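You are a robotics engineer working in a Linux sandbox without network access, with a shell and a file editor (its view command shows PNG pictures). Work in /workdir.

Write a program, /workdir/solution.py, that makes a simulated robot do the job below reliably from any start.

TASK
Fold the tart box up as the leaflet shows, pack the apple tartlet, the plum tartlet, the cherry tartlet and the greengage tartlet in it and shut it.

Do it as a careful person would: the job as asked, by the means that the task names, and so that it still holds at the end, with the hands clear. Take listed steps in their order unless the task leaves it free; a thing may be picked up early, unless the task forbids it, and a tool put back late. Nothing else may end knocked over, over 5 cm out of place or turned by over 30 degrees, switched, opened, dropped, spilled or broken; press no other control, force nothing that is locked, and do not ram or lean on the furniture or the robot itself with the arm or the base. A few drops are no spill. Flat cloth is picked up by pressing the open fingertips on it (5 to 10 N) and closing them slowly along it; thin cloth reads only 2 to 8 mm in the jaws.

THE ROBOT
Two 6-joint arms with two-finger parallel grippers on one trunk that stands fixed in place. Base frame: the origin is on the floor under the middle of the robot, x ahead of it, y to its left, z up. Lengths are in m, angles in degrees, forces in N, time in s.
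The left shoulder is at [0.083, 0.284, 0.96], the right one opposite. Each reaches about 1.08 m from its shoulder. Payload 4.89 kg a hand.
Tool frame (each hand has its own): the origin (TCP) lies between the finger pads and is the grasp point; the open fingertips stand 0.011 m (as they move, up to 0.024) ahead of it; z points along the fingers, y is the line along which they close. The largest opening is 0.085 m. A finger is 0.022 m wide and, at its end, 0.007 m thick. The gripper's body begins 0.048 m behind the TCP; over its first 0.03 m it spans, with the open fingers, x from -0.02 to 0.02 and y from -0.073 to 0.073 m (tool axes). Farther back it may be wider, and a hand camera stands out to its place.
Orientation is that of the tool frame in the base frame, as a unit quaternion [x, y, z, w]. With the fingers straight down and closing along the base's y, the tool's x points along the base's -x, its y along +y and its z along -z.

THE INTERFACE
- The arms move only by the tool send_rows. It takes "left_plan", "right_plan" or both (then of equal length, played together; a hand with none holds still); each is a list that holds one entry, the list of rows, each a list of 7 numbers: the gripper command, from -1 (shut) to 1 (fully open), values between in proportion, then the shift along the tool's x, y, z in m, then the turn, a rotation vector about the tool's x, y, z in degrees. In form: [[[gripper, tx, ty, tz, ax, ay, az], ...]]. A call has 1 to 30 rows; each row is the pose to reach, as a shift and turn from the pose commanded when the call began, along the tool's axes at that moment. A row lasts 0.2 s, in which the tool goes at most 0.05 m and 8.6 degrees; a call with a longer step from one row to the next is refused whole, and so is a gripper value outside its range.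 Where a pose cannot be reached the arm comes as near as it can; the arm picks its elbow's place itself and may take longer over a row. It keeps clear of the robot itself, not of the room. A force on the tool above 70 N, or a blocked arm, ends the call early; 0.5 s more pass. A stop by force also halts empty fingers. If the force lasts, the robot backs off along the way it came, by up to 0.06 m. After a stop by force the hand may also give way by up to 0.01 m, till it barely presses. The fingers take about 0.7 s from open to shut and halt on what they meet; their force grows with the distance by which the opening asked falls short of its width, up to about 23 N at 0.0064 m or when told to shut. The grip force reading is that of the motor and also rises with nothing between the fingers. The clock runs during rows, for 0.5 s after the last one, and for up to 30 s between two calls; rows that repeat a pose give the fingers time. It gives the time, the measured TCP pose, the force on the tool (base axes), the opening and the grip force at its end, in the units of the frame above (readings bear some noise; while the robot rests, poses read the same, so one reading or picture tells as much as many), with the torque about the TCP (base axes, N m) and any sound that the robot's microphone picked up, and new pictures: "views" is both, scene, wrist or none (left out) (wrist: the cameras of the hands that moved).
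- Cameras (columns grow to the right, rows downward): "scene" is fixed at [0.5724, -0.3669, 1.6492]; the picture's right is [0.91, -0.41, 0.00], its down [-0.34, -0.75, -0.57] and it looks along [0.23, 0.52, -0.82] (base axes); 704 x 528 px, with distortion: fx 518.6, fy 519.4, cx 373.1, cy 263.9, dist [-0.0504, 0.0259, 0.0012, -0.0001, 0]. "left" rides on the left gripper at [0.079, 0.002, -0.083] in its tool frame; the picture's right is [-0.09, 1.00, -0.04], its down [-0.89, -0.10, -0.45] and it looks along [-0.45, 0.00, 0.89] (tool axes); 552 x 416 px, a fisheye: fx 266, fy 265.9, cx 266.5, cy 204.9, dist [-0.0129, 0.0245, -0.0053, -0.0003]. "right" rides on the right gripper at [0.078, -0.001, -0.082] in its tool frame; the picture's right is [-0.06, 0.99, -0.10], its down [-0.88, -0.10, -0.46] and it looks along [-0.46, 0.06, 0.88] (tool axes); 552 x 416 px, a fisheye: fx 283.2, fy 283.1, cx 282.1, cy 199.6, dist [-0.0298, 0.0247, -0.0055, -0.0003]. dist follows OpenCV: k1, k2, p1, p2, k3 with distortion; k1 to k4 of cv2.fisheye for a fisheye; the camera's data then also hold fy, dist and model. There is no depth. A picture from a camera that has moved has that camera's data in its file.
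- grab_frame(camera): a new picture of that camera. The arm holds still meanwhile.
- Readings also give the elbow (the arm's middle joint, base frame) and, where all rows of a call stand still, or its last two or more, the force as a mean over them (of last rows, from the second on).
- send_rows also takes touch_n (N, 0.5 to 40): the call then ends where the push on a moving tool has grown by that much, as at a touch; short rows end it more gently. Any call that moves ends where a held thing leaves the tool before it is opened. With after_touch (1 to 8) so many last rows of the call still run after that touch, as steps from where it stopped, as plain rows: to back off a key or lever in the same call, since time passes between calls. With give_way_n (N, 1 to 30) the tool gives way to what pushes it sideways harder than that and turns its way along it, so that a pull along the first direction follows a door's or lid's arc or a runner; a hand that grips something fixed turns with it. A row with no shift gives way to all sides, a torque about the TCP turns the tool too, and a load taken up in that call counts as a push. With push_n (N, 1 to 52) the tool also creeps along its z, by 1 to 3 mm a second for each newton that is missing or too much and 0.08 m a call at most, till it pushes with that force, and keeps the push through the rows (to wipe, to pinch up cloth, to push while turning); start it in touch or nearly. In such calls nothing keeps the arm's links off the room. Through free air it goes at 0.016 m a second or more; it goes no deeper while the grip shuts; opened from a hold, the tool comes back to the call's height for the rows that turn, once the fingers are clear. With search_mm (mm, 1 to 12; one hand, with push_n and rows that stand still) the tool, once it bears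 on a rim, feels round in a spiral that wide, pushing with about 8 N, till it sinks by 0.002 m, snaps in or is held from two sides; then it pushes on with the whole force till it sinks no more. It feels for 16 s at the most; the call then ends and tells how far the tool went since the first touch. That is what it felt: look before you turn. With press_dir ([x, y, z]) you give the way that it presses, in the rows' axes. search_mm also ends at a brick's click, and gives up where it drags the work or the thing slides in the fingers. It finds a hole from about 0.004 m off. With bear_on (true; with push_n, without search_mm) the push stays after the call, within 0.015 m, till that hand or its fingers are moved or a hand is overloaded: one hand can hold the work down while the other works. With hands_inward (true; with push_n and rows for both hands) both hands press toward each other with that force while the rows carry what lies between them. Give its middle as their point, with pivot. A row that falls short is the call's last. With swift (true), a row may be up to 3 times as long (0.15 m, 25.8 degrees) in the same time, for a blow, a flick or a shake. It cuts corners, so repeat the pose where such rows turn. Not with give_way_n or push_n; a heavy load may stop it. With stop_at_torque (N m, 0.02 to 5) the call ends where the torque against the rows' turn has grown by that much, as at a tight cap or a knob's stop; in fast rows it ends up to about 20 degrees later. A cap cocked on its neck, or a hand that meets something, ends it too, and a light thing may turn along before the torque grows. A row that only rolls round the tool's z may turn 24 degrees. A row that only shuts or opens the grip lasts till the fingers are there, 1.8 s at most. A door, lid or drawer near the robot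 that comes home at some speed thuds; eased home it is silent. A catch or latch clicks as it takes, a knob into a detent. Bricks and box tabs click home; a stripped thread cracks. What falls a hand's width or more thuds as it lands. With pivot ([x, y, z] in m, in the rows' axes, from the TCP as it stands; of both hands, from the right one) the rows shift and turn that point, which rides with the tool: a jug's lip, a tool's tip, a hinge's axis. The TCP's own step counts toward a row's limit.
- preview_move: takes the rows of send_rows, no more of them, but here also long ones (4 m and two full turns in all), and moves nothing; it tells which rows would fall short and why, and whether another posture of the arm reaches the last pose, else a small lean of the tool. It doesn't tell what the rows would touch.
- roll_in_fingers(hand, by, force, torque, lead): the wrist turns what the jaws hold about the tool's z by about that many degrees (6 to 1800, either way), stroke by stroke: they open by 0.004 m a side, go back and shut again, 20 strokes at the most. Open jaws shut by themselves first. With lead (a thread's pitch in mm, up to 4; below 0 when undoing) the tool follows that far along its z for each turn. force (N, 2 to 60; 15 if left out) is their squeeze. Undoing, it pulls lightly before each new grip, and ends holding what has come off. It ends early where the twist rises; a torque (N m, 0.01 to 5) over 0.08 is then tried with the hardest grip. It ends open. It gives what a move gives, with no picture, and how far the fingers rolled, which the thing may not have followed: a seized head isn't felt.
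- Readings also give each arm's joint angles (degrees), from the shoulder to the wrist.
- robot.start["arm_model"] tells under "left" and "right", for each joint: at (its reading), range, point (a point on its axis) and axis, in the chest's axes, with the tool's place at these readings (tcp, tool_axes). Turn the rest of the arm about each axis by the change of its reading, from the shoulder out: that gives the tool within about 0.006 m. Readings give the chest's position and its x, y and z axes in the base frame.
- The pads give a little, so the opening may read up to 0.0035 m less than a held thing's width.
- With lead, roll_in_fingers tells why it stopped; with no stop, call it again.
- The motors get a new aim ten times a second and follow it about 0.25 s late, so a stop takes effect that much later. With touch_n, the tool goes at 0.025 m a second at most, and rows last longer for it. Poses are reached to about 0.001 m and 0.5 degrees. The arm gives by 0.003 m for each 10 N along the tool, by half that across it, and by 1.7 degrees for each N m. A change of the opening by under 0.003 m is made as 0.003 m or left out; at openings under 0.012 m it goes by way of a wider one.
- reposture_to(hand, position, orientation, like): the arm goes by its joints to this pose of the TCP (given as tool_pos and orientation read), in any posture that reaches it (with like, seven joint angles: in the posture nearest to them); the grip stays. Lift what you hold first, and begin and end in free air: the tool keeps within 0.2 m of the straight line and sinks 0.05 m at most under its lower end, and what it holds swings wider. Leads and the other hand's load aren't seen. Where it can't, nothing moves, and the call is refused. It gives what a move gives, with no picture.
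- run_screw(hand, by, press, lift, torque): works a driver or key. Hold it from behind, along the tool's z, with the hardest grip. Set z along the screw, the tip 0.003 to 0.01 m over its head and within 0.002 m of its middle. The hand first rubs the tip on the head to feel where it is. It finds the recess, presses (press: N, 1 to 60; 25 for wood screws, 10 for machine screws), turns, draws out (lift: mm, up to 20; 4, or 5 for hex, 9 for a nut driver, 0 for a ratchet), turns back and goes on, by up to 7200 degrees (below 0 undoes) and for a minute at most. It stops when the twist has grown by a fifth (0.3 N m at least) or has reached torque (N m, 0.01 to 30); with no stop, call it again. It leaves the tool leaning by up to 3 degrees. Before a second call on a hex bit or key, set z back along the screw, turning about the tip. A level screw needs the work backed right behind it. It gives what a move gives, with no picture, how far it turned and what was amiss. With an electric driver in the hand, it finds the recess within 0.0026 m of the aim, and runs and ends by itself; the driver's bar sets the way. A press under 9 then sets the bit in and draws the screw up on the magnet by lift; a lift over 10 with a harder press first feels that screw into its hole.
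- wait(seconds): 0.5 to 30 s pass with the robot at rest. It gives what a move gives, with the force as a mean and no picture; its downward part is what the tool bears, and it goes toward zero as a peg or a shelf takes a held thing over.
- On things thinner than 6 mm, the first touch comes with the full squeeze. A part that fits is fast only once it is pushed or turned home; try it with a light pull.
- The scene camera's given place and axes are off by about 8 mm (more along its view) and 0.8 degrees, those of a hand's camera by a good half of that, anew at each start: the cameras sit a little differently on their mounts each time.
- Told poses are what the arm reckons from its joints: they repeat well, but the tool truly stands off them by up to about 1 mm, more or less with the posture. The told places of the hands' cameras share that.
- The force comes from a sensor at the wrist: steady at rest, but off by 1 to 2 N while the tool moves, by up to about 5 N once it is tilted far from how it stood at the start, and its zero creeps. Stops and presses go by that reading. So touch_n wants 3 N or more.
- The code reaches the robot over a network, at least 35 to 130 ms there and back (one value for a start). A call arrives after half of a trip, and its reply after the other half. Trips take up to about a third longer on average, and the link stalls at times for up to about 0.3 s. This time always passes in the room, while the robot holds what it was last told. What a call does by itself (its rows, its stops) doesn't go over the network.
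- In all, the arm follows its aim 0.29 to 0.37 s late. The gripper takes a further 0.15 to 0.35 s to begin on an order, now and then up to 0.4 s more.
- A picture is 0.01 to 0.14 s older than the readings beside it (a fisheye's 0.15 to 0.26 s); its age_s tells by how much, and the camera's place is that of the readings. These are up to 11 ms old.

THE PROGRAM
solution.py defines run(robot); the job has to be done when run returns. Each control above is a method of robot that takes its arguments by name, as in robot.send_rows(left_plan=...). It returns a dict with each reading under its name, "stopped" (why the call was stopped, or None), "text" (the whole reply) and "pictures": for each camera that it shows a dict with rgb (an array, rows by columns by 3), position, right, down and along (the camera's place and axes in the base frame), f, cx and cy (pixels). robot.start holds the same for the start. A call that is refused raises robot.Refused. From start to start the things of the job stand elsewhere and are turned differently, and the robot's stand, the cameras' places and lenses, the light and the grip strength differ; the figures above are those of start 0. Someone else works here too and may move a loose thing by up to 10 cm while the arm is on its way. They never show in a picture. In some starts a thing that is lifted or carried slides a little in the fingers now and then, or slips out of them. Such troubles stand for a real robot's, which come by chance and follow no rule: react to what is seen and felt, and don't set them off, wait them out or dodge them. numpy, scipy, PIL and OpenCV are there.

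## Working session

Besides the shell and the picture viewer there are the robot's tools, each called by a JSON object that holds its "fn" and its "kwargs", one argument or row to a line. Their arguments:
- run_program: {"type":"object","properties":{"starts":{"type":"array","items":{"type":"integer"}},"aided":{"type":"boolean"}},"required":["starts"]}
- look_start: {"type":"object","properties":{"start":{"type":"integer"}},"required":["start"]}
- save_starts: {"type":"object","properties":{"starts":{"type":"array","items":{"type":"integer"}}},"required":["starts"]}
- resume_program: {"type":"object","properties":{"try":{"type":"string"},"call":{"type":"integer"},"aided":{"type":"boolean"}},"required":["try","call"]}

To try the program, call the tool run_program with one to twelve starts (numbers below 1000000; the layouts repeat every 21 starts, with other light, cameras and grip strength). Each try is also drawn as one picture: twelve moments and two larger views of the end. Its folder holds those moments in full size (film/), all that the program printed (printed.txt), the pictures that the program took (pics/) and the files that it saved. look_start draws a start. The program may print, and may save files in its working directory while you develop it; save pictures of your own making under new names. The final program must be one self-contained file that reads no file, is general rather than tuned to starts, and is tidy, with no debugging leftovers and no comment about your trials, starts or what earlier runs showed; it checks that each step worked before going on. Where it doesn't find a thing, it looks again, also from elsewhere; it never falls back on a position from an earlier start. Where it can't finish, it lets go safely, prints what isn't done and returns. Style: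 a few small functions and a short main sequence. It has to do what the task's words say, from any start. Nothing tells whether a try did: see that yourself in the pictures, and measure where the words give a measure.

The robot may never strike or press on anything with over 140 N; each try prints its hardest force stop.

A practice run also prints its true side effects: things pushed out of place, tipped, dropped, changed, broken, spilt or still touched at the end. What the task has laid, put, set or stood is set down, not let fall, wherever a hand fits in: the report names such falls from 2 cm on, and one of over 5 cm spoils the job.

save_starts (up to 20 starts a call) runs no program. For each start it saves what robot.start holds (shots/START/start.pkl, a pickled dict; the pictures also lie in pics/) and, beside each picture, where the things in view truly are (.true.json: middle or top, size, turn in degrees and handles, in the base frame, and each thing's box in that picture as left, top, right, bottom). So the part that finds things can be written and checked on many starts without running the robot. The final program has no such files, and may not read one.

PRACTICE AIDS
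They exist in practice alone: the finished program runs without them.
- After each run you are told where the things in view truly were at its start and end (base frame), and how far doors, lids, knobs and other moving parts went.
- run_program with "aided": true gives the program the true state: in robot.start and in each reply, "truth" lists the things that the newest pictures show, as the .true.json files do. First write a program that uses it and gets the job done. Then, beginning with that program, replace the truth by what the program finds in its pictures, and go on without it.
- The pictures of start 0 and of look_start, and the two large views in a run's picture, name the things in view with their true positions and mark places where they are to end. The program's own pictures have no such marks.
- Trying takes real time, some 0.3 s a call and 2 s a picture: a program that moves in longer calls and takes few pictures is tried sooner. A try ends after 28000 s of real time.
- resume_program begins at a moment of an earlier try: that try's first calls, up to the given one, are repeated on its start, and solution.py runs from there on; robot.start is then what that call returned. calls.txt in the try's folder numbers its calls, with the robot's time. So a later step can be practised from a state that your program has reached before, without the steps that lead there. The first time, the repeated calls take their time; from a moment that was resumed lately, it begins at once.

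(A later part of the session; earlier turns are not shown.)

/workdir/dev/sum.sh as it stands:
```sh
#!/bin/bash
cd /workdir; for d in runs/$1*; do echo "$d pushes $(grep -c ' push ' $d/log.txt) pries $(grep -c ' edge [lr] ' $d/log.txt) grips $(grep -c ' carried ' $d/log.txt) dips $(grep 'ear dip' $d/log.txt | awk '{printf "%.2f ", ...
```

{"fn": "run_program", "kwargs": {
  "starts": [3,8,13,16],
  "aided": true
}}

```text
start 3: the program ran to its end; ended at 357 s after 143 calls; force stops 1, the hardest at 70 N; side effects: tart box is still touched; tart box inner is still touched; picture: runs/049_start3/film.png
truly, at the start (base frame, m): tart box middle [0.806, -0.045, 0.743], turned 47.0 degrees; apple tartlet middle [0.753, -0.342, 0.765], turned -92.0 degrees; tart box inside top [0.805, -0.044, 0.745], turned 47.0 degrees; plum tartlet middle [0.718, -0.234, 0.765], turned 122.0 degrees; cherry tartlet middle [0.643, -0.266, 0.765], turned -14.0 degrees; greengage tartlet middle [0.664, -0.351, 0.765], turned 101.0 degrees; tart box left lid wing middle [0.583, 0.036, 0.743], turned to 0.0 degrees (shut 90.0, open 0.0); tart box left back ear middle [0.655, -0.046, 0.743], turned to 0.0 degrees (shut 90.0, open 0.0); tart box lid middle [0.65, 0.102, 0.743], turned to -0.0 degrees (shut 90.0, open 0.0); tart box lid flap middle [0.578, 0.171, 0.743], turned to -0.0 degrees (shut 90.0, open 0.0); pastry board middle [0.705, -0.286, 0.748], turned -166.0 degrees; tart box back wall middle [0.726, 0.031, 0.743], turned to -0.0 degrees (shut 90.0, open 0.0); tart box left side middle [0.734, -0.121, 0.743], turned to -0.0 degrees (shut 90.0, open 0.0); tart box right lid wing middle [0.712, 0.173, 0.743], turned to 0.0 degrees (shut 90.0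, open 0.0); tart box right back ear middle [0.798, 0.106, 0.743], turned to 0.0 degrees (shut 90.0, open 0.0); tart box right side middle [0.878, 0.031, 0.743], turned to -0.0 degrees (shut 90.0, open 0.0)
truly, at the end (base frame, m): tart box middle [0.715, 0.119, 0.743], turned 12.0 degrees; apple tartlet middle [0.753, -0.342, 0.765], turned -92.0 degrees; tart box inside top [0.715, 0.121, 0.745], turned 12.0 degrees; plum tartlet middle [0.718, -0.234, 0.765], turned 122.0 degrees; tart box inner wall middle [0.737, 0.011, 0.821], turned to 19.2 degrees (shut 90.0, open 0.0); tart box wall top middle [0.736, 0.014, 0.793], turned to 0.6 degrees (shut 90.0, open 0.0); tart box right back ear middle [0.756, 0.212, 0.775], turned to 85.1 degrees (shut 90.0, open 0.0); tart box back wall middle [0.693, 0.226, 0.743], turned to 0.2 degrees (shut 90.0, open 0.0); tart box front wall middle [0.734, 0.026, 0.767], turned to 65.6 degrees (shut 90.0, open 0.0); tart box left back ear middle [0.642, 0.189, 0.775], turned to 84.1 degrees (shut 90.0, open 0.0); tart box right front ear middle [0.788, 0.049, 0.776], turned to 85.0 degrees (shut 90.0, open 0.0); tart box left front ear middle [0.676, 0.025, 0.775], turned to 82.3 degrees (shut 90.0, open 0.0); tart box right side middle [0.799, 0.136, 0.768], turned to 74.7 degrees (shut 90.0, open 0.0); tart box left side middle [0.632, 0.102, 0.768], turned to 76.3 degrees (shut 90.0, open 0.0); tart box lid middle [0.672, 0.329, 0.743], turned to -0.2 degrees (shut 90.0, open 0.0); tart box right lid wing middle [0.764, 0.351, 0.743], turned to 0.1 degrees (shut 90.0, open 0.0)
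truly, parts that move: tart box left lid wing turns from 90 (shut) to 0 (open) degrees: 0 at the start, 0 to 0 on the way, -0 at the end; tart box left back ear turns from 90 (shut) to 0 (open) degrees: 0 at the start, -0.4 to 143.8 on the way, 84.1 at the end; tart box lid turns from 90 (shut) to 0 (open) degrees: -0 at the start, -0.2 to -0 on the way, -0.2 at the end; tart box lid flap turns from 90 (shut) to 0 (open) degrees: -0 at the start, -0 to -0 on the way, 0 at the end; tart box back wall turns from 90 (shut) to 0 (open) degrees: -0 at the start, -0 to 2.3 on the way, 0.2 at the end; tart box left side turns from 90 (shut) to 0 (open) degrees: -0 at the start, -0 to 134.4 on the way, 76.3 at the end; tart box right lid wing turns from 90 (shut) to 0 (open) degrees: 0 at the start, 0 to 0.1 on the way, 0.1 at the end; tart box right back ear turns from 90 (shut) to 0 (open) degrees: 0 at the start, 0 to 145.6 on the way, 85.1 at the end

start 8: the program ran to its end; ended at 486 s after 220 calls; force stops 0; side effects: tart box lid is still touched; picture: runs/049_start8/film.png
truly, at the start (base frame, m): tart box middle [0.815, 0.09, 0.734], turned 34.0 degrees; apple tartlet middle [0.9, -0.331, 0.755], turned -69.0 degrees; tart box inside top [0.814, 0.091, 0.736], turned 34.0 degrees; plum tartlet middle [0.881, -0.164, 0.755], turned -128.0 degrees; cherry tartlet middle [0.956, -0.212, 0.755], turned -158.0 degrees; greengage tartlet middle [0.835, -0.28, 0.755], turned -172.0 degrees; tart box left lid wing middle [0.616, 0.219, 0.734], turned to 0.0 degrees (shut 90.0, open 0.0); tart box left back ear middle [0.667, 0.123, 0.734], turned to 0.0 degrees (shut 90.0, open 0.0); tart box lid middle [0.696, 0.268, 0.734], turned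 to -0.0 degrees (shut 90.0, open 0.0); pastry board middle [0.893, -0.247, 0.739], turned -28.0 degrees; tart box lid flap middle [0.641, 0.351, 0.734], turned to 0.0 degrees (shut 90.0, open 0.0); tart box back wall middle [0.754, 0.181, 0.734], turned to -0.0 degrees (shut 90.0, open 0.0); tart box left side middle [0.727, 0.032, 0.734], turned to 0.0 degrees (shut 90.0, open 0.0); tart box right lid wing middle [0.773, 0.323, 0.734], turned to 0.0 degrees (shut 90.0, open 0.0); tart box left front ear middle [0.789, -0.06, 0.734], turned to -0.0 degrees (shut 90.0, open 0.0); tart box right back ear middle [0.841, 0.239, 0.734], turned to 0.0 degrees (shut 90.0, open 0.0)
truly, at the end (base frame, m): tart box middle [0.735, 0.055, 0.778], turned -5.0 degrees; tart box lid middle [0.752, 0.256, 0.734], turned to 0.1 degrees (shut 90.0, open 0.0); tart box back wall middle [0.743, 0.152, 0.734], turned to 31.6 degrees (shut 90.0, open 0.0); tart box left lid wing middle [0.658, 0.267, 0.734], turned to 0.2 degrees (shut 90.0, open 0.0); tart box right back ear middle [0.793, 0.135, 0.757], turned to 83.8 degrees (shut 90.0, open 0.0); tart box left back ear middle [0.691, 0.144, 0.757], turned to 84.1 degrees (shut 90.0, open 0.0); tart box right lid wing middle [0.825, 0.253, 0.754], turned to 93.2 degrees (shut 90.0, open 0.0); tart box lid flap middle [0.76, 0.355, 0.734], turned to 0.0 degrees (shut 90.0, open 0.0); tart box right side middle [0.815, 0.062, 0.8], turned to 89.0 degrees (shut 90.0, open 0.0); tart box left side middle [0.657, 0.075, 0.8], turned to 89.0 degrees (shut 90.0, open 0.0); tart box inner wall middle [0.73, 0.003, 0.841], turned to 93.6 degrees (shut 90.0, open 0.0); leaflet middle [1.161, 0.177, 0.866], turned -102.0 degrees
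truly, parts that move: tart box left lid wing turns from 90 (shut) to 0 (open) degrees: 0 at the start, -0.2 to 0.2 on the way, 0.2 at the end; tart box left back ear turns from 90 (shut) to 0 (open) degrees: 0 at the start, -0.3 to 145 on the way, 84.1 at the end; tart box lid turns from 90 (shut) to 0 (open) degrees: -0 at the start, -0.5 to 0.7 on the way, 0.1 at the end; tart box lid flap turns from 90 (shut) to 0 (open) degrees: 0 at the start, 0 to 0 on the way, 0 at the end; tart box back wall turns from 90 (shut) to 0 (open) degrees: -0 at the start, -0.1 to 90.5 on the way, 31.6 at the end; tart box left side turns from 90 (shut) to 0 (open) degrees: 0 at the start, 0 to 134.3 on the way, 89 at the end; tart box right lid wing turns from 90 (shut) to 0 (open) degrees: 0 at the start, 0 to 156.2 on the way, 93.2 at the end; tart box left front ear turns from 90 (shut) to 0 (open) degrees: -0 at the start, -0.3 to 142.9 on the way, 89.6 at the end

start 13: the program ran to its end; ended at 846 s after 324 calls; force stops 0; side effects: none; picture: runs/049_start13/film.png
truly, at the start (base frame, m): tart box middle [0.809, 0.498, 0.74], turned -176.0 degrees; apple tartlet middle [0.815, -0.041, 0.76], turned 76.0 degrees; tart box inside top [0.809, 0.497, 0.741], turned -176.0 degrees; plum tartlet middle [0.925, -0.091, 0.76], turned 19.0 degrees; cherry tartlet middle [0.875, 0.004, 0.76], turned -30.0 degrees; greengage tartlet middle [0.963, -0.029, 0.76], turned 10.0 degrees; tart box right back ear middle [0.712, 0.382, 0.74], turned to 0.0 degrees (shut 90.0, open 0.0); tart box right side middle [0.705, 0.491, 0.74], turned to -0.0 degrees (shut 90.0, open 0.0); tart box right lid wing middle [0.73, 0.275, 0.74], turned to 0.0 degrees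 (shut 90.0, open 0.0); tart box back wall middle [0.817, 0.389, 0.74], turned to -0.0 degrees (shut 90.0, open 0.0); tart box lid middle [0.824, 0.285, 0.74], turned to 0.0 degrees (shut 90.0, open 0.0); tart box right front ear middle [0.697, 0.601, 0.74], turned to -0.0 degrees (shut 90.0, open 0.0); tart box front wall middle [0.802, 0.608, 0.74], turned to -0.0 degrees (shut 90.0, open 0.0); tart box lid flap middle [0.831, 0.185, 0.74], turned to 0.0 degrees (shut 90.0, open 0.0); tart box left back ear middle [0.921, 0.397, 0.74], turned to 0.0 degrees (shut 90.0, open 0.0); tart box wall top middle [0.8, 0.637, 0.74], turned to -0.0 degrees (shut 90.0, open 0.0)
truly, at the end (base frame, m): tart box middle [0.678, 0.175, 0.74], turned 4.0 degrees; apple tartlet middle [0.644, 0.204, 0.752], turned 30.0 degrees; tart box inside top [0.677, 0.177, 0.741], turned 4.0 degrees; plum tartlet middle [0.706, 0.209, 0.752], turned 75.0 degrees; cherry tartlet middle [0.649, 0.142, 0.752], turned 99.0 degrees; greengage tartlet middle [0.711, 0.149, 0.752], turned -75.0 degrees; tart box lid flap middle [0.669, 0.294, 0.926], turned to 103.4 degrees (shut 90.0, open 0.0); tart box lid middle [0.668, 0.307, 0.85], turned to 45.8 degrees (shut 90.0, open 0.0); tart box left lid wing middle [0.597, 0.283, 0.855], turned to 93.9 degrees (shut 90.0, open 0.0); tart box right lid wing middle [0.743, 0.293, 0.855], turned to 93.0 degrees (shut 90.0, open 0.0); tart box wall top middle [0.683, 0.095, 0.79], turned to 93.3 degrees (shut 90.0, open 0.0); tart box left side middle [0.599, 0.17, 0.765], turned to 89.6 degrees (shut 90.0, open 0.0); tart box right side middle [0.757, 0.181, 0.765], turned to 89.7 degrees (shut 90.0, open 0.0); tart box inner wall middle [0.683, 0.098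, 0.765], turned to 85.9 degrees (shut 90.0, open 0.0); tart box left back ear middle [0.621, 0.254, 0.765], turned to 85.6 degrees (shut 90.0, open 0.0); tart box right back ear middle [0.722, 0.261, 0.765], turned to 85.8 degrees (shut 90.0, open 0.0)
truly, parts that move: tart box right back ear turns from 90 (shut) to 0 (open) degrees: 0 at the start, 0 to 145.6 on the way, 85.8 at the end; tart box right side turns from 90 (shut) to 0 (open) degrees: -0 at the start, -0 to 133.8 on the way, 89.7 at the end; tart box right lid wing turns from 90 (shut) to 0 (open) degrees: 0 at the start, 0 to 155.8 on the way, 93 at the end; tart box back wall turns from 90 (shut) to 0 (open) degrees: -0 at the start, -0.1 to 90.5 on the way, 33.9 at the end; tart box lid turns from 90 (shut) to 0 (open) degrees: 0 at the start, -0.5 to 92 on the way, 45.8 at the end; tart box right front ear turns from 90 (shut) to 0 (open) degrees: -0 at the start, -0 to 141.3 on the way, 89.6 at the end; tart box front wall turns from 90 (shut) to 0 (open) degrees: -0 at the start, -0 to 91.6 on the way, 89.5 at the end; tart box lid flap turns from 90 (shut) to 0 (open) degrees: 0 at the start, 0 to 172 on the way, 103.4 at the end

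start 16: the program ran to its end; ended at 791 s after 318 calls; force stops 0; side effects: cherry tartlet broken; cherry tartlet was dropped, not set down; cherry tartlet was let fall 19 cm into its place; picture: runs/049_start16/film.png
truly, at the start (base frame, m): tart box middle [0.772, 0.359, 0.739], turned 46.0 degrees; apple tartlet middle [0.942, -0.089, 0.759], turned 175.0 degrees; tart box inside top [0.771, 0.36, 0.741], turned 46.0 degrees; plum tartlet middle [1.015, -0.03, 0.759], turned 84.0 degrees; cherry tartlet middle [0.952, 0.048, 0.759], turned 83.0 degrees; greengage tartlet middle [0.892, -0.023, 0.759], turned 96.0 degrees; tart box left lid wing middle [0.55, 0.442, 0.739], turned to 0.0 degrees (shut 90.0, open 0.0); tart box lid middle [0.617, 0.507, 0.739], turned to -0.0 degrees (shut 90.0, open 0.0); tart box back wall middle [0.693, 0.435, 0.739], turned to -0.0 degrees (shut 90.0, open 0.0); tart box left back ear middle [0.621, 0.359, 0.739], turned to 0.0 degrees (shut 90.0, open 0.0); tart box lid flap middle [0.545, 0.577, 0.739], turned to 0.0 degrees (shut 90.0, open 0.0); tart box right lid wing middle [0.68, 0.578, 0.739], turned to 0.0 degrees (shut 90.0, open 0.0); tart box right back ear middle [0.766, 0.51, 0.739], turned to 0.0 degrees (shut 90.0, open 0.0); tart box left side middle [0.699, 0.283, 0.739], turned to 0.0 degrees (shut 90.0, open 0.0); tart box right side middle [0.844, 0.434, 0.739], turned to -0.0 degrees (shut 90.0, open 0.0); tart box front wall middle [0.851, 0.283, 0.739], turned to -0.0 degrees (shut 90.0, open 0.0)
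truly, at the end (base frame, m): tart box middle [0.697, 0.148, 0.739], turned 5.0 degrees; apple tartlet middle [0.668, 0.115, 0.751], turned -20.0 degrees; tart box inside top [0.696, 0.149, 0.741], turned 5.0 degrees; plum tartlet middle [0.725, 0.185, 0.751], turned 102.0 degrees; cherry tartlet middle [0.958, 0.147, 0.75], turned -12.0 degrees; greengage tartlet middle [0.663, 0.177, 0.751], turned 132.0 degrees; tart box lid flap middle [0.674, 0.4, 0.856], turned to 103.1 degrees (shut 90.0, open 0.0); tart box wall top middle [0.704, 0.067, 0.79], turned to 92.7 degrees (shut 90.0, open 0.0); tart box right side middle [0.775, 0.155, 0.765], turned to 89.7 degrees (shut 90.0, open 0.0); tart box front wall middle [0.704, 0.064, 0.765], turned to 89.5 degrees (shut 90.0, open 0.0); tart box inner wall middle [0.703, 0.071, 0.765], turned to 86.5 degrees (shut 90.0, open 0.0); tart box lid middle [0.679, 0.345, 0.802], turned to -0.7 degrees (shut 90.0, open 0.0); tart box right lid wing middle [0.753, 0.345, 0.821], turned to 92.9 degrees (shut 90.0, open 0.0); tart box left lid wing middle [0.607, 0.332, 0.821], turned to 94.1 degrees (shut 90.0, open 0.0); tart box left front ear middle [0.654, 0.063, 0.765], turned to 89.6 degrees (shut 90.0, open 0.0); tart box right back ear middle [0.74, 0.235, 0.765], turned to 84.4 degrees (shut 90.0, open 0.0)
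truly, parts that move: tart box left lid wing turns from 90 (shut) to 0 (open) degrees: 0 at the start, -0.9 to 157.6 on the way, 94.1 at the end; tart box lid turns from 90 (shut) to 0 (open) degrees: -0 at the start, -0.7 to 0.7 on the way, -0.7 at the end; tart box back wall turns from 90 (shut) to 0 (open) degrees: -0 at the start, -0.1 to 90.5 on the way, 29.4 at the end; tart box left back ear turns from 90 (shut) to 0 (open) degrees: 0 at the start, -1.5 to 145.7 on the way, 84.5 at the end; tart box lid flap turns from 90 (shut) to 0 (open) degrees: 0 at the start, 0 to 171.8 on the way, 103.1 at the end; tart box right lid wing turns from 90 (shut) to 0 (open) degrees: 0 at the start, 0 to 155.6 on the way, 92.9 at the end; tart box right back ear turns from 90 (shut) to 0 (open) degrees: 0 at the start, -0.3 to 145.2 on the way, 84.4 at the end; tart box left side turns from 90 (shut) to 0 (open) degrees: 0 at the start, -0.1 to 135.1 on the way, 89.7 at the end
```

```bash
cd /workdir && dev/sum.sh 049
```

```text
runs/049_start13 pushes 4 pries 6 grips 4 dips 0.35 0.41 0.36 0.41  shut 1.00 
#324 846s == done shut_lid true [-0.4 -2.1  0.2] -0.2 tilt 0 IW=86 LBE=86 LLW=94 LS=90 L=46 LF=103 RBE=86 RLW=93 RS=90 WT=93
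runs/049_start16 pushes 2 pries 6 grips 5 dips 0.32 0.48 0.37 0.46  shut 
#274 683s    > ['heard: thud']
#315 789s FAILED pack Trouble('a tartlet is not to be seen') 
runs/049_start3 pushes 2 pries 7 grips 0 dips 0.28 0.20 0.38 0.34  shut 
#140 357s    > ['stops so far: 1, the hardest at 70 N', 'stopped in row 3 (left hand): the force on the tool passed its limit at 70 N (the readings are from after the sto
#140 357s FAILED raise_front Trouble('the right hand was stopped in row 3 (left hand): the force on the tool passed its limit at 70 N (the readings are from after the sto
runs/049_start8 pushes 2 pries 8 grips 0 dips 0.35 0.33 0.34 0.37  shut 
#217 486s FAILED fold_lid_panels Trouble('a panel slips off the fingers') 
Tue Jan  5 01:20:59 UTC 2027
```

```bash
cd /workdir && echo == 3; awk '/done fold_ears/{f=1} f' runs/049_start3/log.txt | cut -c1-200 | head -16; echo == 8; tail -17 runs/049_start8/log.txt | head -13| cut -c1-120; echo == 13; tail -7 runs/049_start13/log.txt | cut -c1-230; echo == 16; grep -A32 '#262 ' runs/049_start16/log.txt | cut -c1-190 | head -40; grep -h -E "gripped|drawn| pin " runs/049*/log.txt | cut -c1-190
```

```text
== 3
#125 323s == done fold_ears true [-1.9  0.8  0.1] -0.4 tilt 0 LBE=84 LFE=82 LS=77 RBE=85 RFE=85 RS=75
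#126 327s locate [716.3 117.1 741.4] 11.7 moved [-1.8  0.2] -0.2 share 1.0 true [-0.2  0.6  0.1] -0.3 tilt 0 LBE=84 LFE=82 LS=77 RBE=85 RFE=85 RS=75
#128 330s down r cmd [60.5 -0.  -2.5] meas [60.3  0.6  1.4] F [-1.4 -2.2  8.7] w 0.0 
#131 335s edge r cmd [47.8 -0.  -2.5] meas [52.8  1.3  1.5] F [11.9 -1.7  9.5] w 0.0 
#132 340s lifted r cmd [19.   0.  39.4] meas [22.3  1.1 45.5] F [ 8.6 -3.1 12.9] w 0.0 
#137 349s gripped r cmd [  -0. -142.   22.] meas [  -0.3 -138.5   21.4] F [ 1.3  5.9 -0.2] w 3.2 
#138 356s drawn r cmd [  0.  -79.2  71.8] meas [  0.1 -80.3  72.1] F [-0.3 -3.4 -8.1] w 3.2 
#139 356s pin l cmd [ 1.7 42.2  6.8] meas [ 1.5 42.5  8. ] F [-0.2  1.  45.2] w 0.0 true [-0.4  1.3  4.1] -0.4 tilt 2 BW=2 FW=90 LBE=84 LFE=90 LS=76 RBE=85 RFE=90 RS=75 WT=-3
#140 357s    > ['stops so far: 1, the hardest at 70 N', 'stopped in row 3 (left hand): the force on the tool passed its limit at 70 N (the readings are from after the stop); the commanded pose is now 
#140 357s FAILED raise_front Trouble('the right hand was stopped in row 3 (left hand): the force on the tool passed its limit at 70 N (the readings are from after the stop); the commanded pose is now 
#141 357s true [-0.7  2.   0.1] -0.1 tilt 0 FW=66 IW=19 LBE=84 LFE=82 LS=76 RBE=85 RFE=85 RS=75
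#142 357s true [-0.7  2.   0.1] -0.1 tilt 0 FW=66 IW=19 LBE=84 LFE=82 LS=76 RBE=85 RFE=85 RS=75
#143 357s true [-0.7  2.   0.1] -0.1 tilt 0 FW=66 IW=19 LBE=84 LFE=82 LS=76 RBE=85 RFE=85 RS=75
== 8
#175 418s over l cmd [-25.8  -0.   13.7] meas [-25.7   0.5  14.7] F [ 0.2 -0.5  4.1] w 0.0 
#178 424s down l cmd [55.   0.  -2.5] meas [54.5  0.1 -2.2] F [-0.   0.1 -0.1] w 0.0 
#181 428s edge l cmd [46.7 -0.  -0.5] meas [52.4  0.6 -0.7] F [16.7  1.   3. ] w 0.0 
#182 432s lifted l cmd [30.6  0.  29.1] meas [30.  -0.2 29.4] F [ 1.  -1.  -0.6] w 0.0 
#185 436s down l cmd [59.  -0.  -3.5] meas [58.7 -0.4 -3.3] F [ 0.1  0.  -0.7] w 0.0 
#194 448s edge l cmd [14.1 -0.   0.7] meas [15.  -0.2  2.9] F [5.6 0.5 7.5] w 0.0 
#195 452s lifted l cmd [-4. -0. 33.] meas [-4.2 -0.7 33. ] F [ 1.1  0.5 -0.3] w 0.0 
#198 456s down l cmd [63.   0.  -4.5] meas [63.4 -0.1 -4.5] F [ 1.  -0.4  0.8] w 0.0 
#202 461s edge l cmd [45.6 -0.  -1.5] meas [52.8  0.2 -1.4] F [20.9  0.8  5.3] w 0.0 
#203 465s lifted l cmd [30.2 -0.  27.9] meas [30.6 -0.  27.8] F [ 1.1 -0.9 -0.2] w 0.0 
#206 470s down l cmd [67.   0.  -5.5] meas [66.9  0.3 -4.6] F [0.3 0.1 0.2] w 0.0 
#215 481s edge l cmd [22.  -0.   1.8] meas [21.7  0.3  2.9] F [ 2.  -0.3  3.6] w 0.0 
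#216 485s lifted l cmd [ 3.4  0.  34. ] meas [ 3.5  0.8 34.6] F [ 0.8 -0.   0.1] w 0.0 
== 13
#305 784s == done pack true [-0.2  1.4  0.2] -0.1 tilt 0 BW=34 FW=90 IW=86 LBE=85 LS=90 LF=103 RBE=85 RFE=90 RS=90 WT=93
#306 786s locate [660.9 176.8 738.3] 4.4 moved [0.2 0.2] -0.0 share 0.87 true [-0.4  1.2  0.2] -0.0 tilt 0 BW=34 FW=90 IW=86 LBE=85 LS=90 LF=103 RBE=85 RFE=90 RS=90 WT=93
#309 793s pinch r cmd [-79.  12.  32.] meas [-78.8  12.   31.9] F [-0.1  0.4  0. ] w 2.7 
#313 800s locate [678.  177.4 738.3] 4.2 moved [ 0.  -0.7] -0.3 share 0.96 true [0.1 1.4 0.2] -0.2 tilt 0 BW=34 FW=90 IW=86 LBE=85 LS=90 LF=103 RBE=85 RFE=90 RS=90 WT=93
#318 830s closed l cmd [ -0.  -45.2  51. ] meas [ -0.8 -44.7  51.1] F [-0.6  1.3  0.6] w 0.0 true [-0.5 -2.2  0.2] -0.3 tilt 0 FW=90 IW=86 LLW=94 LS=90 L=92 LF=103 RFE=90 RLW=93 RS=90 WT=93
#323 846s shut share 1.0 
#324 846s == done shut_lid true [-0.4 -2.1  0.2] -0.2 tilt 0 IW=86 LBE=86 LLW=94 LS=90 L=46 LF=103 RBE=86 RLW=93 RS=90 WT=93
== 16
#262 645s carried r cmd [ 166.1 -140.8   32. ] meas [ 165.8 -140.6   32. ] F [ 0.7 -0.2 -0.9] w 48.4 grip 0.5 (array([ 1.2, -1.3,  1.2]), 'ch', 0)
#263 647s squeeze 46 1.0
#264 649s squeeze 43 2.4
#266 652s set r cmd [ 166.1 -140.8   19.1] meas [ 165.8 -140.8   19.9] F [ 0.7 -0.6  1.6] w 44.0 
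#270 662s locate [696.  147.1 737.8] 5.1 moved [ 0.  -0.2] -0.1 share 0.71 true [ 0.7  0.7 -0.3] 0.0 tilt 0 BW=29 FW=90 IW=86 LBE=84 LLW=94 LS=90 LF=103 RBE=84 RS=90 WT=93
#270 662s  round 3.3 [-32. -29.  23.] [ 1.3 -0.3 -0.3] ap 0
#270 662s  round 3.3 [-31.  32.  23.] [ 0.7  0.8 -0.3] gr 0
#271 666s  round 2.8 [ 301.9 -204.8   30. ] [0.1 0.  0.7] pl 0
#273 675s grip [1016.3  -27.6  757.9   39.   -24.9  -20.1] [198.  198.   22.9  51.7]
#274 683s    > ['heard: thud']
#274 683s  round 3.0 [ 301.3 -204.7   32. ] [ 0.6 -0.  -1.3] pl 0
#277 689s squeeze 61 0.0
#278 690s squeeze 58 0.1
#279 692s squeeze 55 0.2
#280 694s squeeze 52 0.0
#281 695s squeeze 49 0.4
#282 697s squeeze 46 1.0
#283 700s squeeze 43 2.8
#283 700s grip [873.6  22.7 757.9 108.    9.9 -30.4] [198.  192.6  24.4 189.3]
#285 705s carried r cmd [ 165.8 -139.7   32. ] meas [ 165.9 -138.7   31.5] F [ 2.5 -1.  -1.4] w 43.2 grip 2.5 (array([ 1.4, -3.7,  1.7]), 'pl', 0)
#287 708s set r cmd [ 165.8 -139.7   19.6] meas [ 165.9 -138.8   20.3] F [ 1.5 -0.9  0.2] w 43.2 
#291 718s locate [695.9 147.2 737.8] 5.1 moved [-0.1  0.1] -0.1 share 0.22 true [ 0.7  0.6 -0.3] 0.1 tilt 0 BW=29 FW=90 IW=86 LBE=84 LS=90 LF=103 RBE=84 RLW=93 RS=90 WT=93
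#291 718s  round 3.4 [-31. -29.  23.] [ 0.4 -0.5 -0.3] ap 0
#291 718s  round 3.2 [-31.  32.  23.] [ 0.8  0.7 -0.3] gr 0
#292 723s  round 3.0 [ 167.  -141.7   30. ] [ 0.2 -0.7  0.7] pl 0
#293 728s  round 3.0 [ 166.4 -143.4   30. ] [0.7 1.1 0.7] pl 0
#294 732s  round 3.0 [ 166.8 -143.4   30. ] [0.2 1.  0.7] pl 0
#294 732s grip [874.1  21.8 757.   99.    1.9 -11.9] [198.  132.9  27.3 160.5]
#295 738s  round 3.4 [ 167.4 -143.1   32. ] [-0.3  0.6 -1.3] pl 0
#298 744s squeeze 61 0.1
#299 745s squeeze 58 0.1
#300 747s squeeze 55 0.1
#301 749s squeeze 52 0.1
#104 319s gripped r cmd [  -0. -142.   22.] meas [   0.7 -139.3   22.9] F [0.5 4.3 0. ] w 2.7 
#105 326s drawn r cmd [  0.  -79.2  71.8] meas [  0.8 -79.8  76. ] F [-0.9 -3.6  8.1] w 2.7 
#106 326s pin l cmd [-0.4 41.4  6.5] meas [ 0.  43.3  6.6] F [-1.1  1.9 46.4] w 0.0 true [0.5 2.9 0.2] -0.1 tilt 0 FW=92 LBE=86 LFE=95 LS=76 RBE=85 RFE=95 RS=76
#91 248s gripped r cmd [   0. -142.   22.] meas [   0.3 -140.4   22.3] F [-0.6  2.9  0.9] w 2.7 
#92 255s drawn r cmd [ -0.  -79.2  71.8] meas [  0.3 -80.   75.7] F [ 1.8 -3.2 10.8] w 2.7 
#93 255s pin l cmd [-0.4 41.4  6.4] meas [ 0.  42.4  6.3] F [-3.   0.4 46.3] w 0.0 true [ 0.6  1.9 -0.3] -0.0 tilt 0 FW=92 IW=-2 LBE=85 LFE=98 LS=76 RBE=85 RFE=98 RS=76
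#137 349s gripped r cmd [  -0. -142.   22.] meas [  -0.3 -138.5   21.4] F [ 1.3  5.9 -0.2] w 3.2 
#138 356s drawn r cmd [  0.  -79.2  71.8] meas [  0.1 -80.3  72.1] F [-0.3 -3.4 -8.1] w 3.2 
#139 356s pin l cmd [ 1.7 42.2  6.8] meas [ 1.5 42.5  8. ] F [-0.2  1.  45.2] w 0.0 true [-0.4  1.3  4.1] -0.4 tilt 2 BW=2 FW=90 LBE=84 LFE=90 LS=76 RBE=85 RFE=90 RS=75 WT=-3
#94 248s gripped r cmd [   0. -142.   22.] meas [   0.4 -139.8   22.8] F [1.7 2.9 0.6] w 3.2 
#95 255s drawn r cmd [  0.  -79.2  71.8] meas [ -0.  -80.   75.4] F [-1.1 -3.7  7. ] w 3.2 
#96 255s pin l cmd [-2.4 41.2  6.4] meas [-1.6 42.4  6.3] F [-1.2  2.5 42.6] w 0.0 true [-0.9  1.8 -0.5] 0.1 tilt 0 FW=92 LBE=85 LFE=98 LS=76 RBE=84 RFE=97 RS=75
```

```bash
cd /workdir && python - <<'EOF'
import cv2,glob,numpy as np
f=sorted(glob.glob('/workdir/runs/049_start13/pics/*.png'))[-3:]+sorted(glob.glob('/workdir/runs/049_start3/pics/*.png'))[-3:]
o=[cv2.resize(cv2.imread(p),(600,450),interpolation=cv2.INTER_CUBIC) for p in f]
cv2.imwrite('/workdir/pics/a.png',np.vstack([np.hstack(o[:3]),np.hstack(o[3:])]))
EOF
```

```text
(no output)
```

View /workdir/pics/a.png

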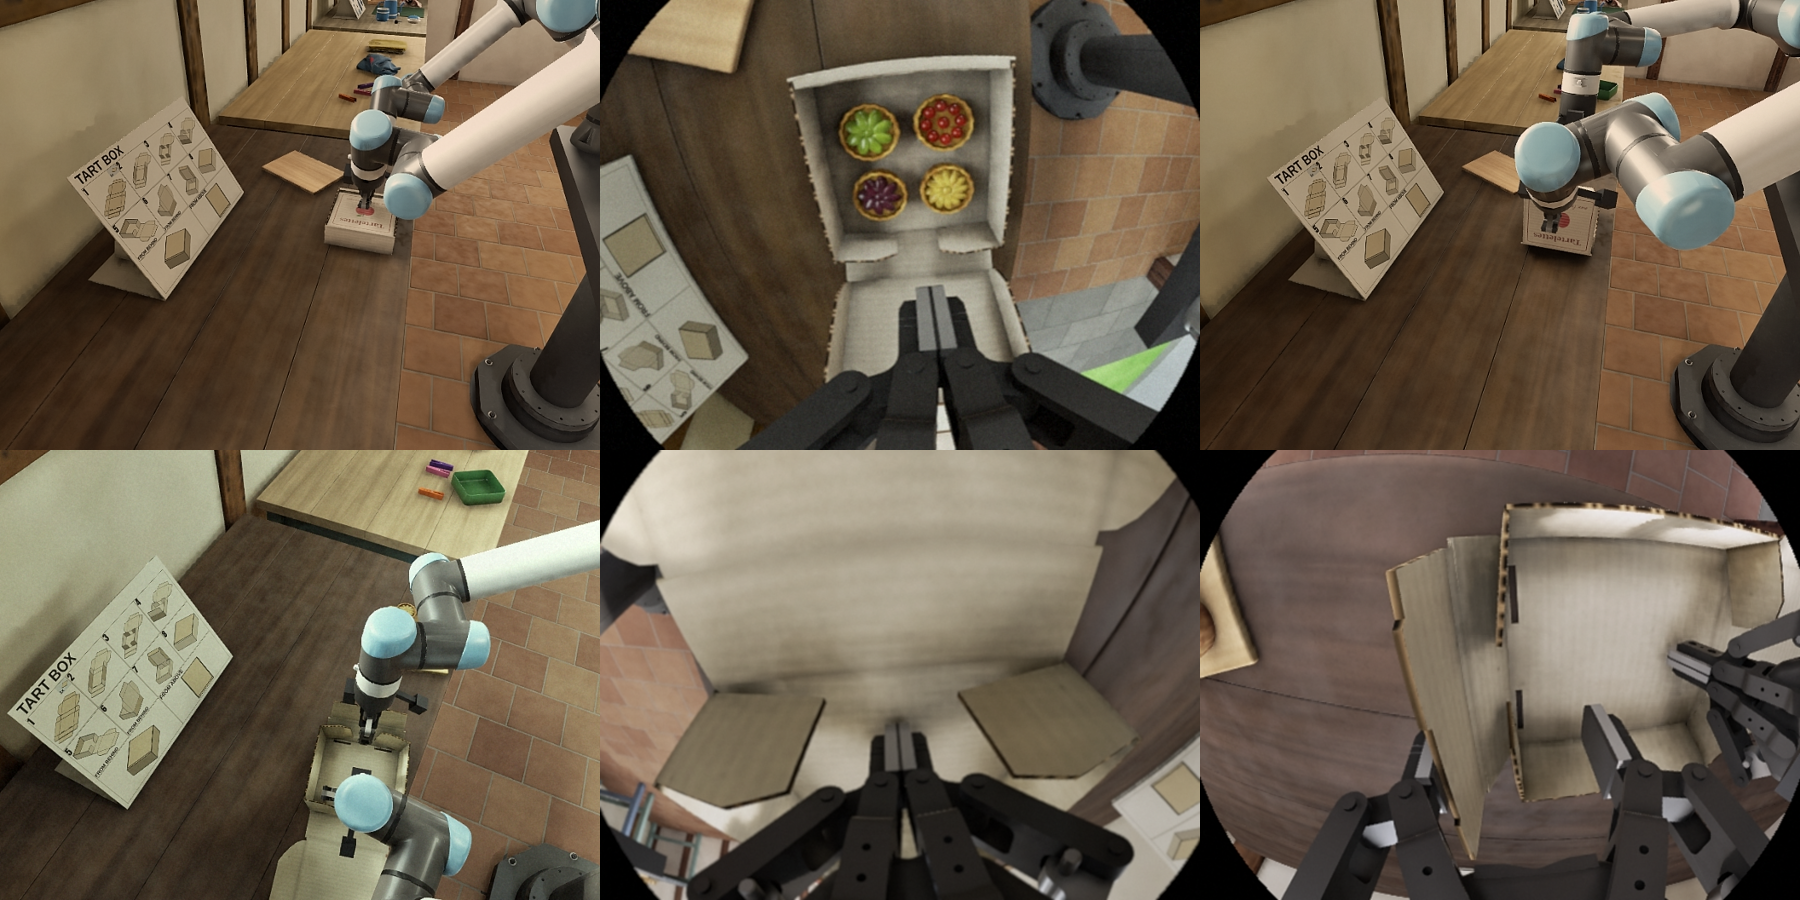

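```bash
cd /workdir && grep -E " L=[4-9][0-9]" runs/0[0-4]*/log.txt runs/0[0-3]*/printed.txt 2>/dev/null | sed -E 's/runs\///; s/\/(log|printed).txt//' | awk '{s=$1; for(i=2;i<=NF;i++) if($i~/^(L|LF|LLW|RLW|BW|IW|WT|FW)=/ || i<5) s=s" "$i; print s}' | cut -c1-140 | tail -50; grep -h "heard" runs/04[36]*/log.txt | cut -c1-100
```

```text
034_start20:#11 BOX ([0.737, 0.055, BW=90.5 FW=89.5 IW=97.1 LLW=86.9 L=57.3 LF=102.6 RLW=86.7 WT=82.1
034_start20:#14 BOX ([0.737, 0.055, BW=90.5 FW=89.5 IW=97.1 LLW=87.2 L=67.2 LF=102.6 RLW=87.1 WT=82.1
034_start20:#17 BOX ([0.737, 0.055, BW=90.5 FW=89.5 IW=97.1 LLW=87.4 L=75.5 LF=102.6 RLW=87.3 WT=82.1
034_start20:#20 BOX ([0.737, 0.055, BW=90.5 FW=89.5 IW=97.1 LLW=87.6 L=81.3 LF=102.5 WT=82.1
034_start20:#23 BOX ([0.737, 0.055, BW=90.5 FW=89.5 IW=97.1 LLW=87.8 L=87.4 LF=102.4 WT=82.1
034_start20:#26 BOX ([0.737, 0.055, BW=90.4 FW=89.5 IW=97.1 LLW=87.8 L=89.4 LF=102.4 WT=82.1
034_start20:#32 BOX ([0.737, 0.055, BW=90.4 FW=89.5 IW=97.1 LLW=87.8 L=89.5 LF=102.4 WT=82.1
041_start0:#253 606s closing l BW=90 FW=89 IW=91 LLW=88 L=60 LF=103 RLW=87 WT=88
041_start0:#255 608s closing l BW=90 FW=89 IW=91 LLW=88 L=76 LF=103 RLW=88 WT=88
041_start0:#257 610s closing l BW=90 FW=89 IW=91 LLW=88 L=90 LF=103 RLW=88 WT=88
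041_start0:#264 627s == done BW=90 FW=89 IW=91 LLW=88 L=90 LF=103 RLW=88 WT=88
042_start10:#244 561s closing l BW=90 FW=90 IW=94 LLW=88 L=58 LF=103 RLW=87 WT=85
042_start10:#246 563s closing l BW=90 FW=90 IW=94 LLW=88 L=76 LF=103 RLW=88 WT=85
042_start10:#248 565s closing l BW=90 FW=90 IW=94 LLW=88 L=90 LF=103 RLW=88 WT=85
042_start10:#255 583s == done BW=90 FW=90 IW=94 LLW=88 L=90 LF=103 RLW=88 WT=85
042_start12:#217 506s closing l BW=90 FW=90 IW=95 LLW=87 L=58 LF=103 RLW=87 WT=84
042_start12:#219 508s closing l BW=90 FW=90 IW=95 LLW=87 L=76 LF=103 RLW=87 WT=84
042_start12:#221 510s closing l BW=90 FW=90 IW=95 LLW=88 L=90 LF=103 RLW=88 WT=84
042_start12:#228 528s == done BW=90 FW=90 IW=95 LLW=88 L=90 LF=103 WT=84
042_start14:#229 508s closing l FW=90 IW=90 LLW=87 L=58 LF=103 RLW=87 WT=89
042_start14:#231 510s closing l FW=89 IW=91 LLW=88 L=75 LF=103 RLW=88 WT=89
042_start14:#233 512s closing l FW=89 IW=91 LLW=88 L=89 LF=103 RLW=88 WT=89
042_start14:#240 530s == done BW=85 FW=89 LLW=87 L=70 LF=103 RLW=87 WT=89
042_start19:#224 500s closing l BW=90 FW=89 IW=91 LLW=87 L=57 LF=103 RLW=87 WT=88
042_start19:#226 502s closing l BW=90 FW=89 IW=91 LLW=88 L=75 LF=103 RLW=88 WT=88
042_start19:#228 504s closing l BW=90 FW=89 IW=91 LLW=88 L=90 LF=103 RLW=88 WT=88
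042_start19:#235 521s == done BW=90 FW=89 IW=91 LLW=88 L=90 LF=103 RLW=88 WT=88
043_start14:#229 508s closing l FW=90 IW=91 LLW=87 L=58 LF=103 RLW=87 WT=89
043_start14:#231 511s closing l FW=89 IW=91 LLW=88 L=75 LF=103 RLW=88 WT=89
043_start14:#233 512s closing l FW=89 IW=91 LLW=88 L=90 LF=103 RLW=88 WT=89
043_start14:#238 518s home l FW=89 IW=91 LLW=88 L=92 LF=103 RLW=88 WT=89
043_start14:#241 525s lifted l FW=89 IW=91 LLW=88 L=92 LF=103 RLW=88 WT=89
043_start14:#246 535s == done BW=90 FW=89 IW=91 LLW=88 L=92 RLW=88 WT=89
046_start12:#322 791s closing l BW=90 FW=90 IW=95 LLW=87 L=58 LF=103 RLW=87 WT=84
046_start12:#324 795s closing l BW=90 FW=90 IW=95 LLW=88 L=92 LF=103 RLW=88 WT=84
046_start12:#327 802s lifted l BW=90 FW=90 IW=95 LLW=88 L=92 LF=103 RLW=88 WT=84
046_start12:#332 813s == done BW=90 FW=90 IW=95 LLW=88 L=92 RLW=88 WT=84
047_start4:#296 727s true [ BW=89 FW=89 IW=89 LLW=86 L=46 LF=103 RLW=85 WT=91
047_start4:#297 727s true [ BW=89 FW=89 IW=89 LLW=86 L=46 LF=103 RLW=85 WT=91
047_start4:#298 727s true [ BW=89 FW=89 LLW=86 L=46 LF=103 RLW=85 WT=91
049_start13:#318 830s closed l FW=90 IW=86 LLW=94 L=92 LF=103 RLW=93 WT=93
049_start13:#324 846s == done IW=86 LLW=94 L=46 LF=103 RLW=93 WT=93
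```

```bash
cd /workdir && grep -E "closing|home l|lifted l.* L=" runs/04[1-6]*/log.txt | sed -E 's/runs\///; s/\/log.txt//' | cut -c1-125; grep -E "^#(8|9|1[0-9]|2[0-9]|3[0-3]) " runs/034_start20/log.txt | cut -c1-170; grep -h -o -E "(LLW|RLW)=[0-9]+" runs/04[1-7]*/log.txt | sort | uniq -c
```

```text
041_start0:#251 603s closing l cmd [  0.    5.  155.1] meas [  1.    5.4 155.6] F [-0.6  0.5  1.9] w 0.0 true [ 0.6  5.4 13.8
041_start0:#251 603s closing r cmd [ -0.  -91.2  35.3] meas [  0.1 -91.3  35.9] F [ 0.2 -1.5  0. ] w 0.0 
041_start0:#253 606s closing l cmd [ -0.  -25.3 121.4] meas [  1.1 -25.1 122.1] F [-0.7  1.3  3.5] w 0.0 true [ 0.6  6.4 14.8
041_start0:#253 606s closing r cmd [ -0.  -91.2  35.3] meas [  0.1 -91.2  35.9] F [-0.1 -0.4 -0.3] w 0.0 
041_start0:#255 608s closing l cmd [  0.  -40.9  85.6] meas [  1.2 -40.5  86.9] F [-1.2  0.5  2.9] w 0.0 true [ 0.3 -0.8 -0.2
041_start0:#255 608s closing r cmd [ -0.  -91.2  35.3] meas [  0.1 -91.2  35.9] F [-0.5 -0.8 -0.1] w 0.0 
041_start0:#257 610s closing l cmd [ -0.  -45.2  55.3] meas [  1.5 -44.6  56.2] F [-1.5 -0.1  4.3] w 0.0 true [ 0.3 -0.8 -0.2
041_start0:#257 610s closing r cmd [ -0.  -91.2  35.3] meas [  0.1 -91.2  35.9] F [-0.  -0.9  0.3] w 0.0 
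042_start10:#242 558s closing l cmd [ -0.    5.  155.1] meas [  0.6   4.9 155.1] F [0.6 1.8 0.8] w 0.0 true [0.4 1.6 5.9] -0.
042_start10:#242 558s closing r cmd [ -0.  -91.2  35.3] meas [  0.5 -90.9  36. ] F [ 0.2 -1.2 -0.5] w 0.0 
042_start10:#244 561s closing l cmd [  0.  -25.3 121.4] meas [  0.8 -25.5 120.8] F [-0.7  1.8  0.4] w 0.0 true [0.4 0.6 2.9] 
042_start10:#244 561s closing r cmd [ -0.  -91.2  35.3] meas [  0.5 -90.7  36. ] F [ 0.2 -0.8 -0.6] w 0.0 
042_start10:#246 563s closing l cmd [ -0.  -40.9  85.6] meas [  0.7 -41.1  85.3] F [1.  1.3 1. ] w 0.0 true [ 0.3 -0.6  0.9] 
042_start10:#246 563s closing r cmd [ -0.  -91.2  35.3] meas [  0.5 -90.8  36.1] F [ 0.3 -0.8  0.1] w 0.0 
042_start10:#248 565s closing l cmd [ -0.  -45.2  55.3] meas [  0.6 -45.   55.1] F [-0.4  0.3  1.6] w 0.0 true [ 0.3 -0.4  0.
042_start10:#248 565s closing r cmd [ -0.  -91.2  35.3] meas [  0.5 -90.7  36. ] F [ 0.1 -0.3 -0.5] w 0.0 
042_start12:#215 503s closing l cmd [  0.    5.  155.1] meas [ -0.    5.6 155.6] F [-0.6  1.5 -0.1] w 0.0 true [0.4 3.4 9.1] 
042_start12:#215 503s closing r cmd [  0.  -91.2  35.3] meas [ -0.3 -91.3  34.9] F [-0.4 -0.6  0.3] w 0.0 
042_start12:#217 506s closing l cmd [ -0.  -25.3 121.4] meas [ -0.  -24.9 121.9] F [-0.1  1.2  0.3] w 0.0 true [0.4 3.7 8.1] 
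042_start12:#217 506s closing r cmd [  0.  -91.2  35.3] meas [ -0.2 -91.1  34.8] F [0.1 0.3 0.1] w 0.0 
042_start12:#219 508s closing l cmd [ -0.  -40.9  85.6] meas [  0.  -40.2  86.3] F [0.2 1.2 0.3] w 0.0 true [0.3 3.7 0.1] -0.
042_start12:#219 508s closing r cmd [  0.  -91.2  35.3] meas [ -0.2 -91.1  34.8] F [-0.1  0.2  0.3] w 0.0 
042_start12:#221 510s closing l cmd [  0.  -45.2  55.3] meas [ -0.1 -44.9  55.4] F [ 0.6 -0.4  1.7] w 0.0 true [0.3 3.7 0.1] 
042_start12:#221 510s closing r cmd [  0.  -91.2  35.3] meas [ -0.3 -91.1  34.9] F [-0.2  0.1  0.3] w 0.0 
042_start14:#227 506s closing l cmd [ -0.    5.  155.1] meas [ -0.7   5.4 156.5] F [-0.1  1.7  1.4] w 0.0 true [0.5 0.2 3.9] 
042_start14:#227 506s closing r cmd [ -0.  -91.2  35.3] meas [  0.7 -91.9  34.7] F [ 0.  -0.2 -0.6] w 0.0 
042_start14:#229 508s closing l cmd [ -0.  -25.3 121.4] meas [ -0.3 -25.6 122.6] F [0.4 1.9 1.7] w 0.0 true [0.5 0.2 2.9] -0.
042_start14:#229 508s closing r cmd [ -0.  -91.2  35.3] meas [  0.6 -91.9  34.7] F [-0.1 -0.5 -0.7] w 0.0 
042_start14:#231 510s closing l cmd [  0.  -40.9  85.6] meas [ -0.7 -41.3  86.5] F [0.5 1.4 2.2] w 0.0 true [ 0.6 -1.9 -1.1] 
042_start14:#231 510s closing r cmd [ -0.  -91.2  35.3] meas [  0.6 -91.7  34.6] F [ 0.1  0.1 -0.4] w 0.0 
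042_start14:#233 512s closing l cmd [  0.  -45.2  55.3] meas [ -0.8 -45.4  56.4] F [0.9 1.2 1.9] w 0.0 true [ 0.3 -1.9 -1.1] 
042_start14:#233 512s closing r cmd [ -0.  -91.2  35.3] meas [  0.7 -91.8  34.7] F [ 0.2  0.1 -0.6] w 0.0 
042_start19:#222 498s closing l cmd [ -0.    5.  155.1] meas [  1.    5.4 155.2] F [-0.5  1.5  0.5] w 0.0 true [ 0.7 -0.9  2.
042_start19:#222 498s closing r cmd [  0.  -91.2  35.3] meas [ -0.3 -91.5  35.7] F [-0.1 -1.  -0.2] w 0.0 
042_start19:#224 500s closing l cmd [  0.  -25.3 121.4] meas [  0.5 -24.8 121.9] F [-0.7  1.3  1. ] w 0.0 true [ 0.6 -0.9  0.
042_start19:#224 500s closing r cmd [  0.  -91.2  35.3] meas [ -0.3 -91.4  35.8] F [ 0.2 -0.3 -0.1] w 0.0 
042_start19:#226 502s closing l cmd [ -0.  -40.9  85.6] meas [  0.6 -40.1  86.1] F [-1.1  0.6  0.7] w 0.0 true [ 1.1 -1.7 -0.
042_start19:#226 502s closing r cmd [  0.  -91.2  35.3] meas [ -0.3 -91.3  35.8] F [ 0.6  0.2 -0.7] w 0.0 
042_start19:#228 504s closing l cmd [  0.  -45.2  55.3] meas [  0.9 -44.9  55.4] F [-1.2  1.   1. ] w 0.0 true [ 1.1 -1.7 -0.
042_start19:#228 504s closing r cmd [  0.  -91.2  35.3] meas [ -0.3 -91.4  35.7] F [ 0.2 -0.1 -0.6] w 0.0 
043_start14:#227 506s closing l cmd [ -0.    5.  155.1] meas [ -0.3   5.1 155.9] F [0.2 1.2 1. ] w 0.0 true [0.6 0.4 3.9] 0.2
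043_start14:#227 506s closing r cmd [ -0.  -91.2  35.3] meas [  0.4 -91.2  35.1] F [ 0.  -0.6 -0.6] w 0.0 
043_start14:#229 508s closing l cmd [ -0.  -25.3 121.4] meas [ -0.1 -25.3 122.2] F [1.  1.5 1.8] w 0.0 true [0.6 0.4 2.9] 0.2
043_start14:#229 508s closing r cmd [ -0.  -91.2  35.3] meas [  0.3 -91.3  35.2] F [ 0.2 -0.6 -0.4] w 0.0 
043_start14:#231 511s closing l cmd [ -0.  -40.9  85.6] meas [ -0.2 -40.9  86.3] F [0.8 0.5 1.8] w 0.0 true [ 0.7 -1.6 -1.1] 
043_start14:#231 511s closing r cmd [ -0.  -91.2  35.3] meas [  0.3 -91.2  35.2] F [-0.   0.2 -0.8] w 0.0 
043_start14:#233 512s closing l cmd [ -0.  -45.2  55.3] meas [ -0.1 -45.   56.1] F [1.3 0.5 1.7] w 0.0 true [ 0.6 -1.2 -1.1] 
043_start14:#233 512s closing r cmd [ -0.  -91.2  35.3] meas [  0.3 -91.1  35.1] F [ 0.1  0.2 -0.9] w 0.0 
043_start14:#238 518s home l cmd [ -0.  -45.2  43.9] meas [  0.1 -44.9  48.8] F [-0.9  0.4 10.5] w 0.0 true [ 0.6 -1.2 -1.1] 
043_start14:#241 525s lifted l cmd [ -0.  -45.2  73.9] meas [ -0.5 -44.5  74.8] F [0.6 0.8 0.5] w 0.0 true [ 0.6 -1.2 -0.1] 0
046_start12:#322 791s closing l cmd [ -0.  -25.3 121.4] meas [  0.4 -25.1 121. ] F [0.4 1.3 0.4] w 0.0 true [0.2 0.6 0.1] 0.0
046_start12:#324 795s closing l cmd [  0.  -45.2  51. ] meas [  0.7 -44.8  50.4] F [1.2 0.6 2.1] w 0.0 true [0.2 0.6 0.1] 0.0
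046_start12:#327 802s lifted l cmd [  0.  -45.2  81. ] meas [  0.6 -44.7  79.9] F [ 0.4  0.8 -0.2] w 0.0 true [0.2 0.6 0.1] 0
#8  BOX ([0.737, 0.055, 0.739], -5.0, 0) BW=90.5 FW=89.5 IW=97.0 LFE=89.6 LLW=83.9 LS=88.9 L=37.0 LF=102.6 RBE=90.0 RLW=84.4 RS=88.8 WT=82.1
#9 l left cmd [ -0.  -21.1 118.9] meas [  0.2 -21.7 119. ] F [-0.5  1.3  0. ] w 0.0 54.6
#11  BOX ([0.737, 0.055, 0.739], -5.0, 0) BW=90.5 FW=89.5 IW=97.1 LLW=86.9 LS=88.9 L=57.3 LF=102.6 RBE=90.0 RLW=86.7 RS=88.8 WT=82.1
#12 l left cmd [ -0.  -30.7 100.3] meas [  0.2 -31.1 100.7] F [ 0.2  0.6 -0.4] w 0.0 55.0
#14  BOX ([0.737, 0.055, 0.739], -5.0, 0) BW=90.5 FW=89.5 IW=97.1 LLW=87.2 LS=88.9 L=67.2 LF=102.6 RBE=90.0 RLW=87.1 RS=88.8 WT=82.1
#15 l left cmd [  0.  -36.   84.4] meas [  0.2 -36.6  84.2] F [-0.1 -0.   0.6] w 0.0 55.1
#17  BOX ([0.737, 0.055, 0.738], -5.0, 0) BW=90.5 FW=89.5 IW=97.1 LBE=90.0 LLW=87.4 LS=88.9 L=75.5 LF=102.6 RBE=90.0 RLW=87.3 RS=88.8 WT=82.1
#18 l left cmd [ -0.  -38.6  72.1] meas [  0.6 -39.   72.6] F [-0.   0.3  0. ] w 0.0 55.3
#20  BOX ([0.737, 0.055, 0.738], -5.0, 0) BW=90.5 FW=89.5 IW=97.1 LBE=90.0 LLW=87.6 LS=88.9 L=81.3 LF=102.5 RS=88.8 WT=82.1
#21 l left cmd [  0.  -40.   59.6] meas [ -0.1 -40.3  59.9] F [0.  0.  0.4] w 0.0 54.9
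#23  BOX ([0.737, 0.055, 0.738], -5.0, 0) BW=90.5 FW=89.5 IW=97.1 LBE=90.0 LLW=87.8 LS=89.1 L=87.4 LF=102.4 RS=89.1 WT=82.1
#24 l left cmd [  0.  -40.2  55.4] meas [  0.1 -40.4  55.9] F [ 0.2 -0.8  1. ] w 0.0 54.9
#26  BOX ([0.737, 0.055, 0.738], -5.0, 0) BW=90.4 FW=89.5 IW=97.1 LBE=89.9 LLW=87.8 LS=89.2 L=89.4 LF=102.4 RS=89.2 WT=82.1
#32  BOX ([0.737, 0.055, 0.739], -5.0, 0) BW=90.4 FW=89.5 IW=97.1 LBE=89.9 LFE=89.6 LLW=87.8 LS=89.2 L=89.5 LF=102.4 RS=89.2 WT=82.1
     12 LLW=82
     11 LLW=83
     71 LLW=84
      3 LLW=86
      7 LLW=87
     23 LLW=88
     12 RLW=82
     44 RLW=83
     76 RLW=84
      3 RLW=85
      9 RLW=87
     20 RLW=88
```

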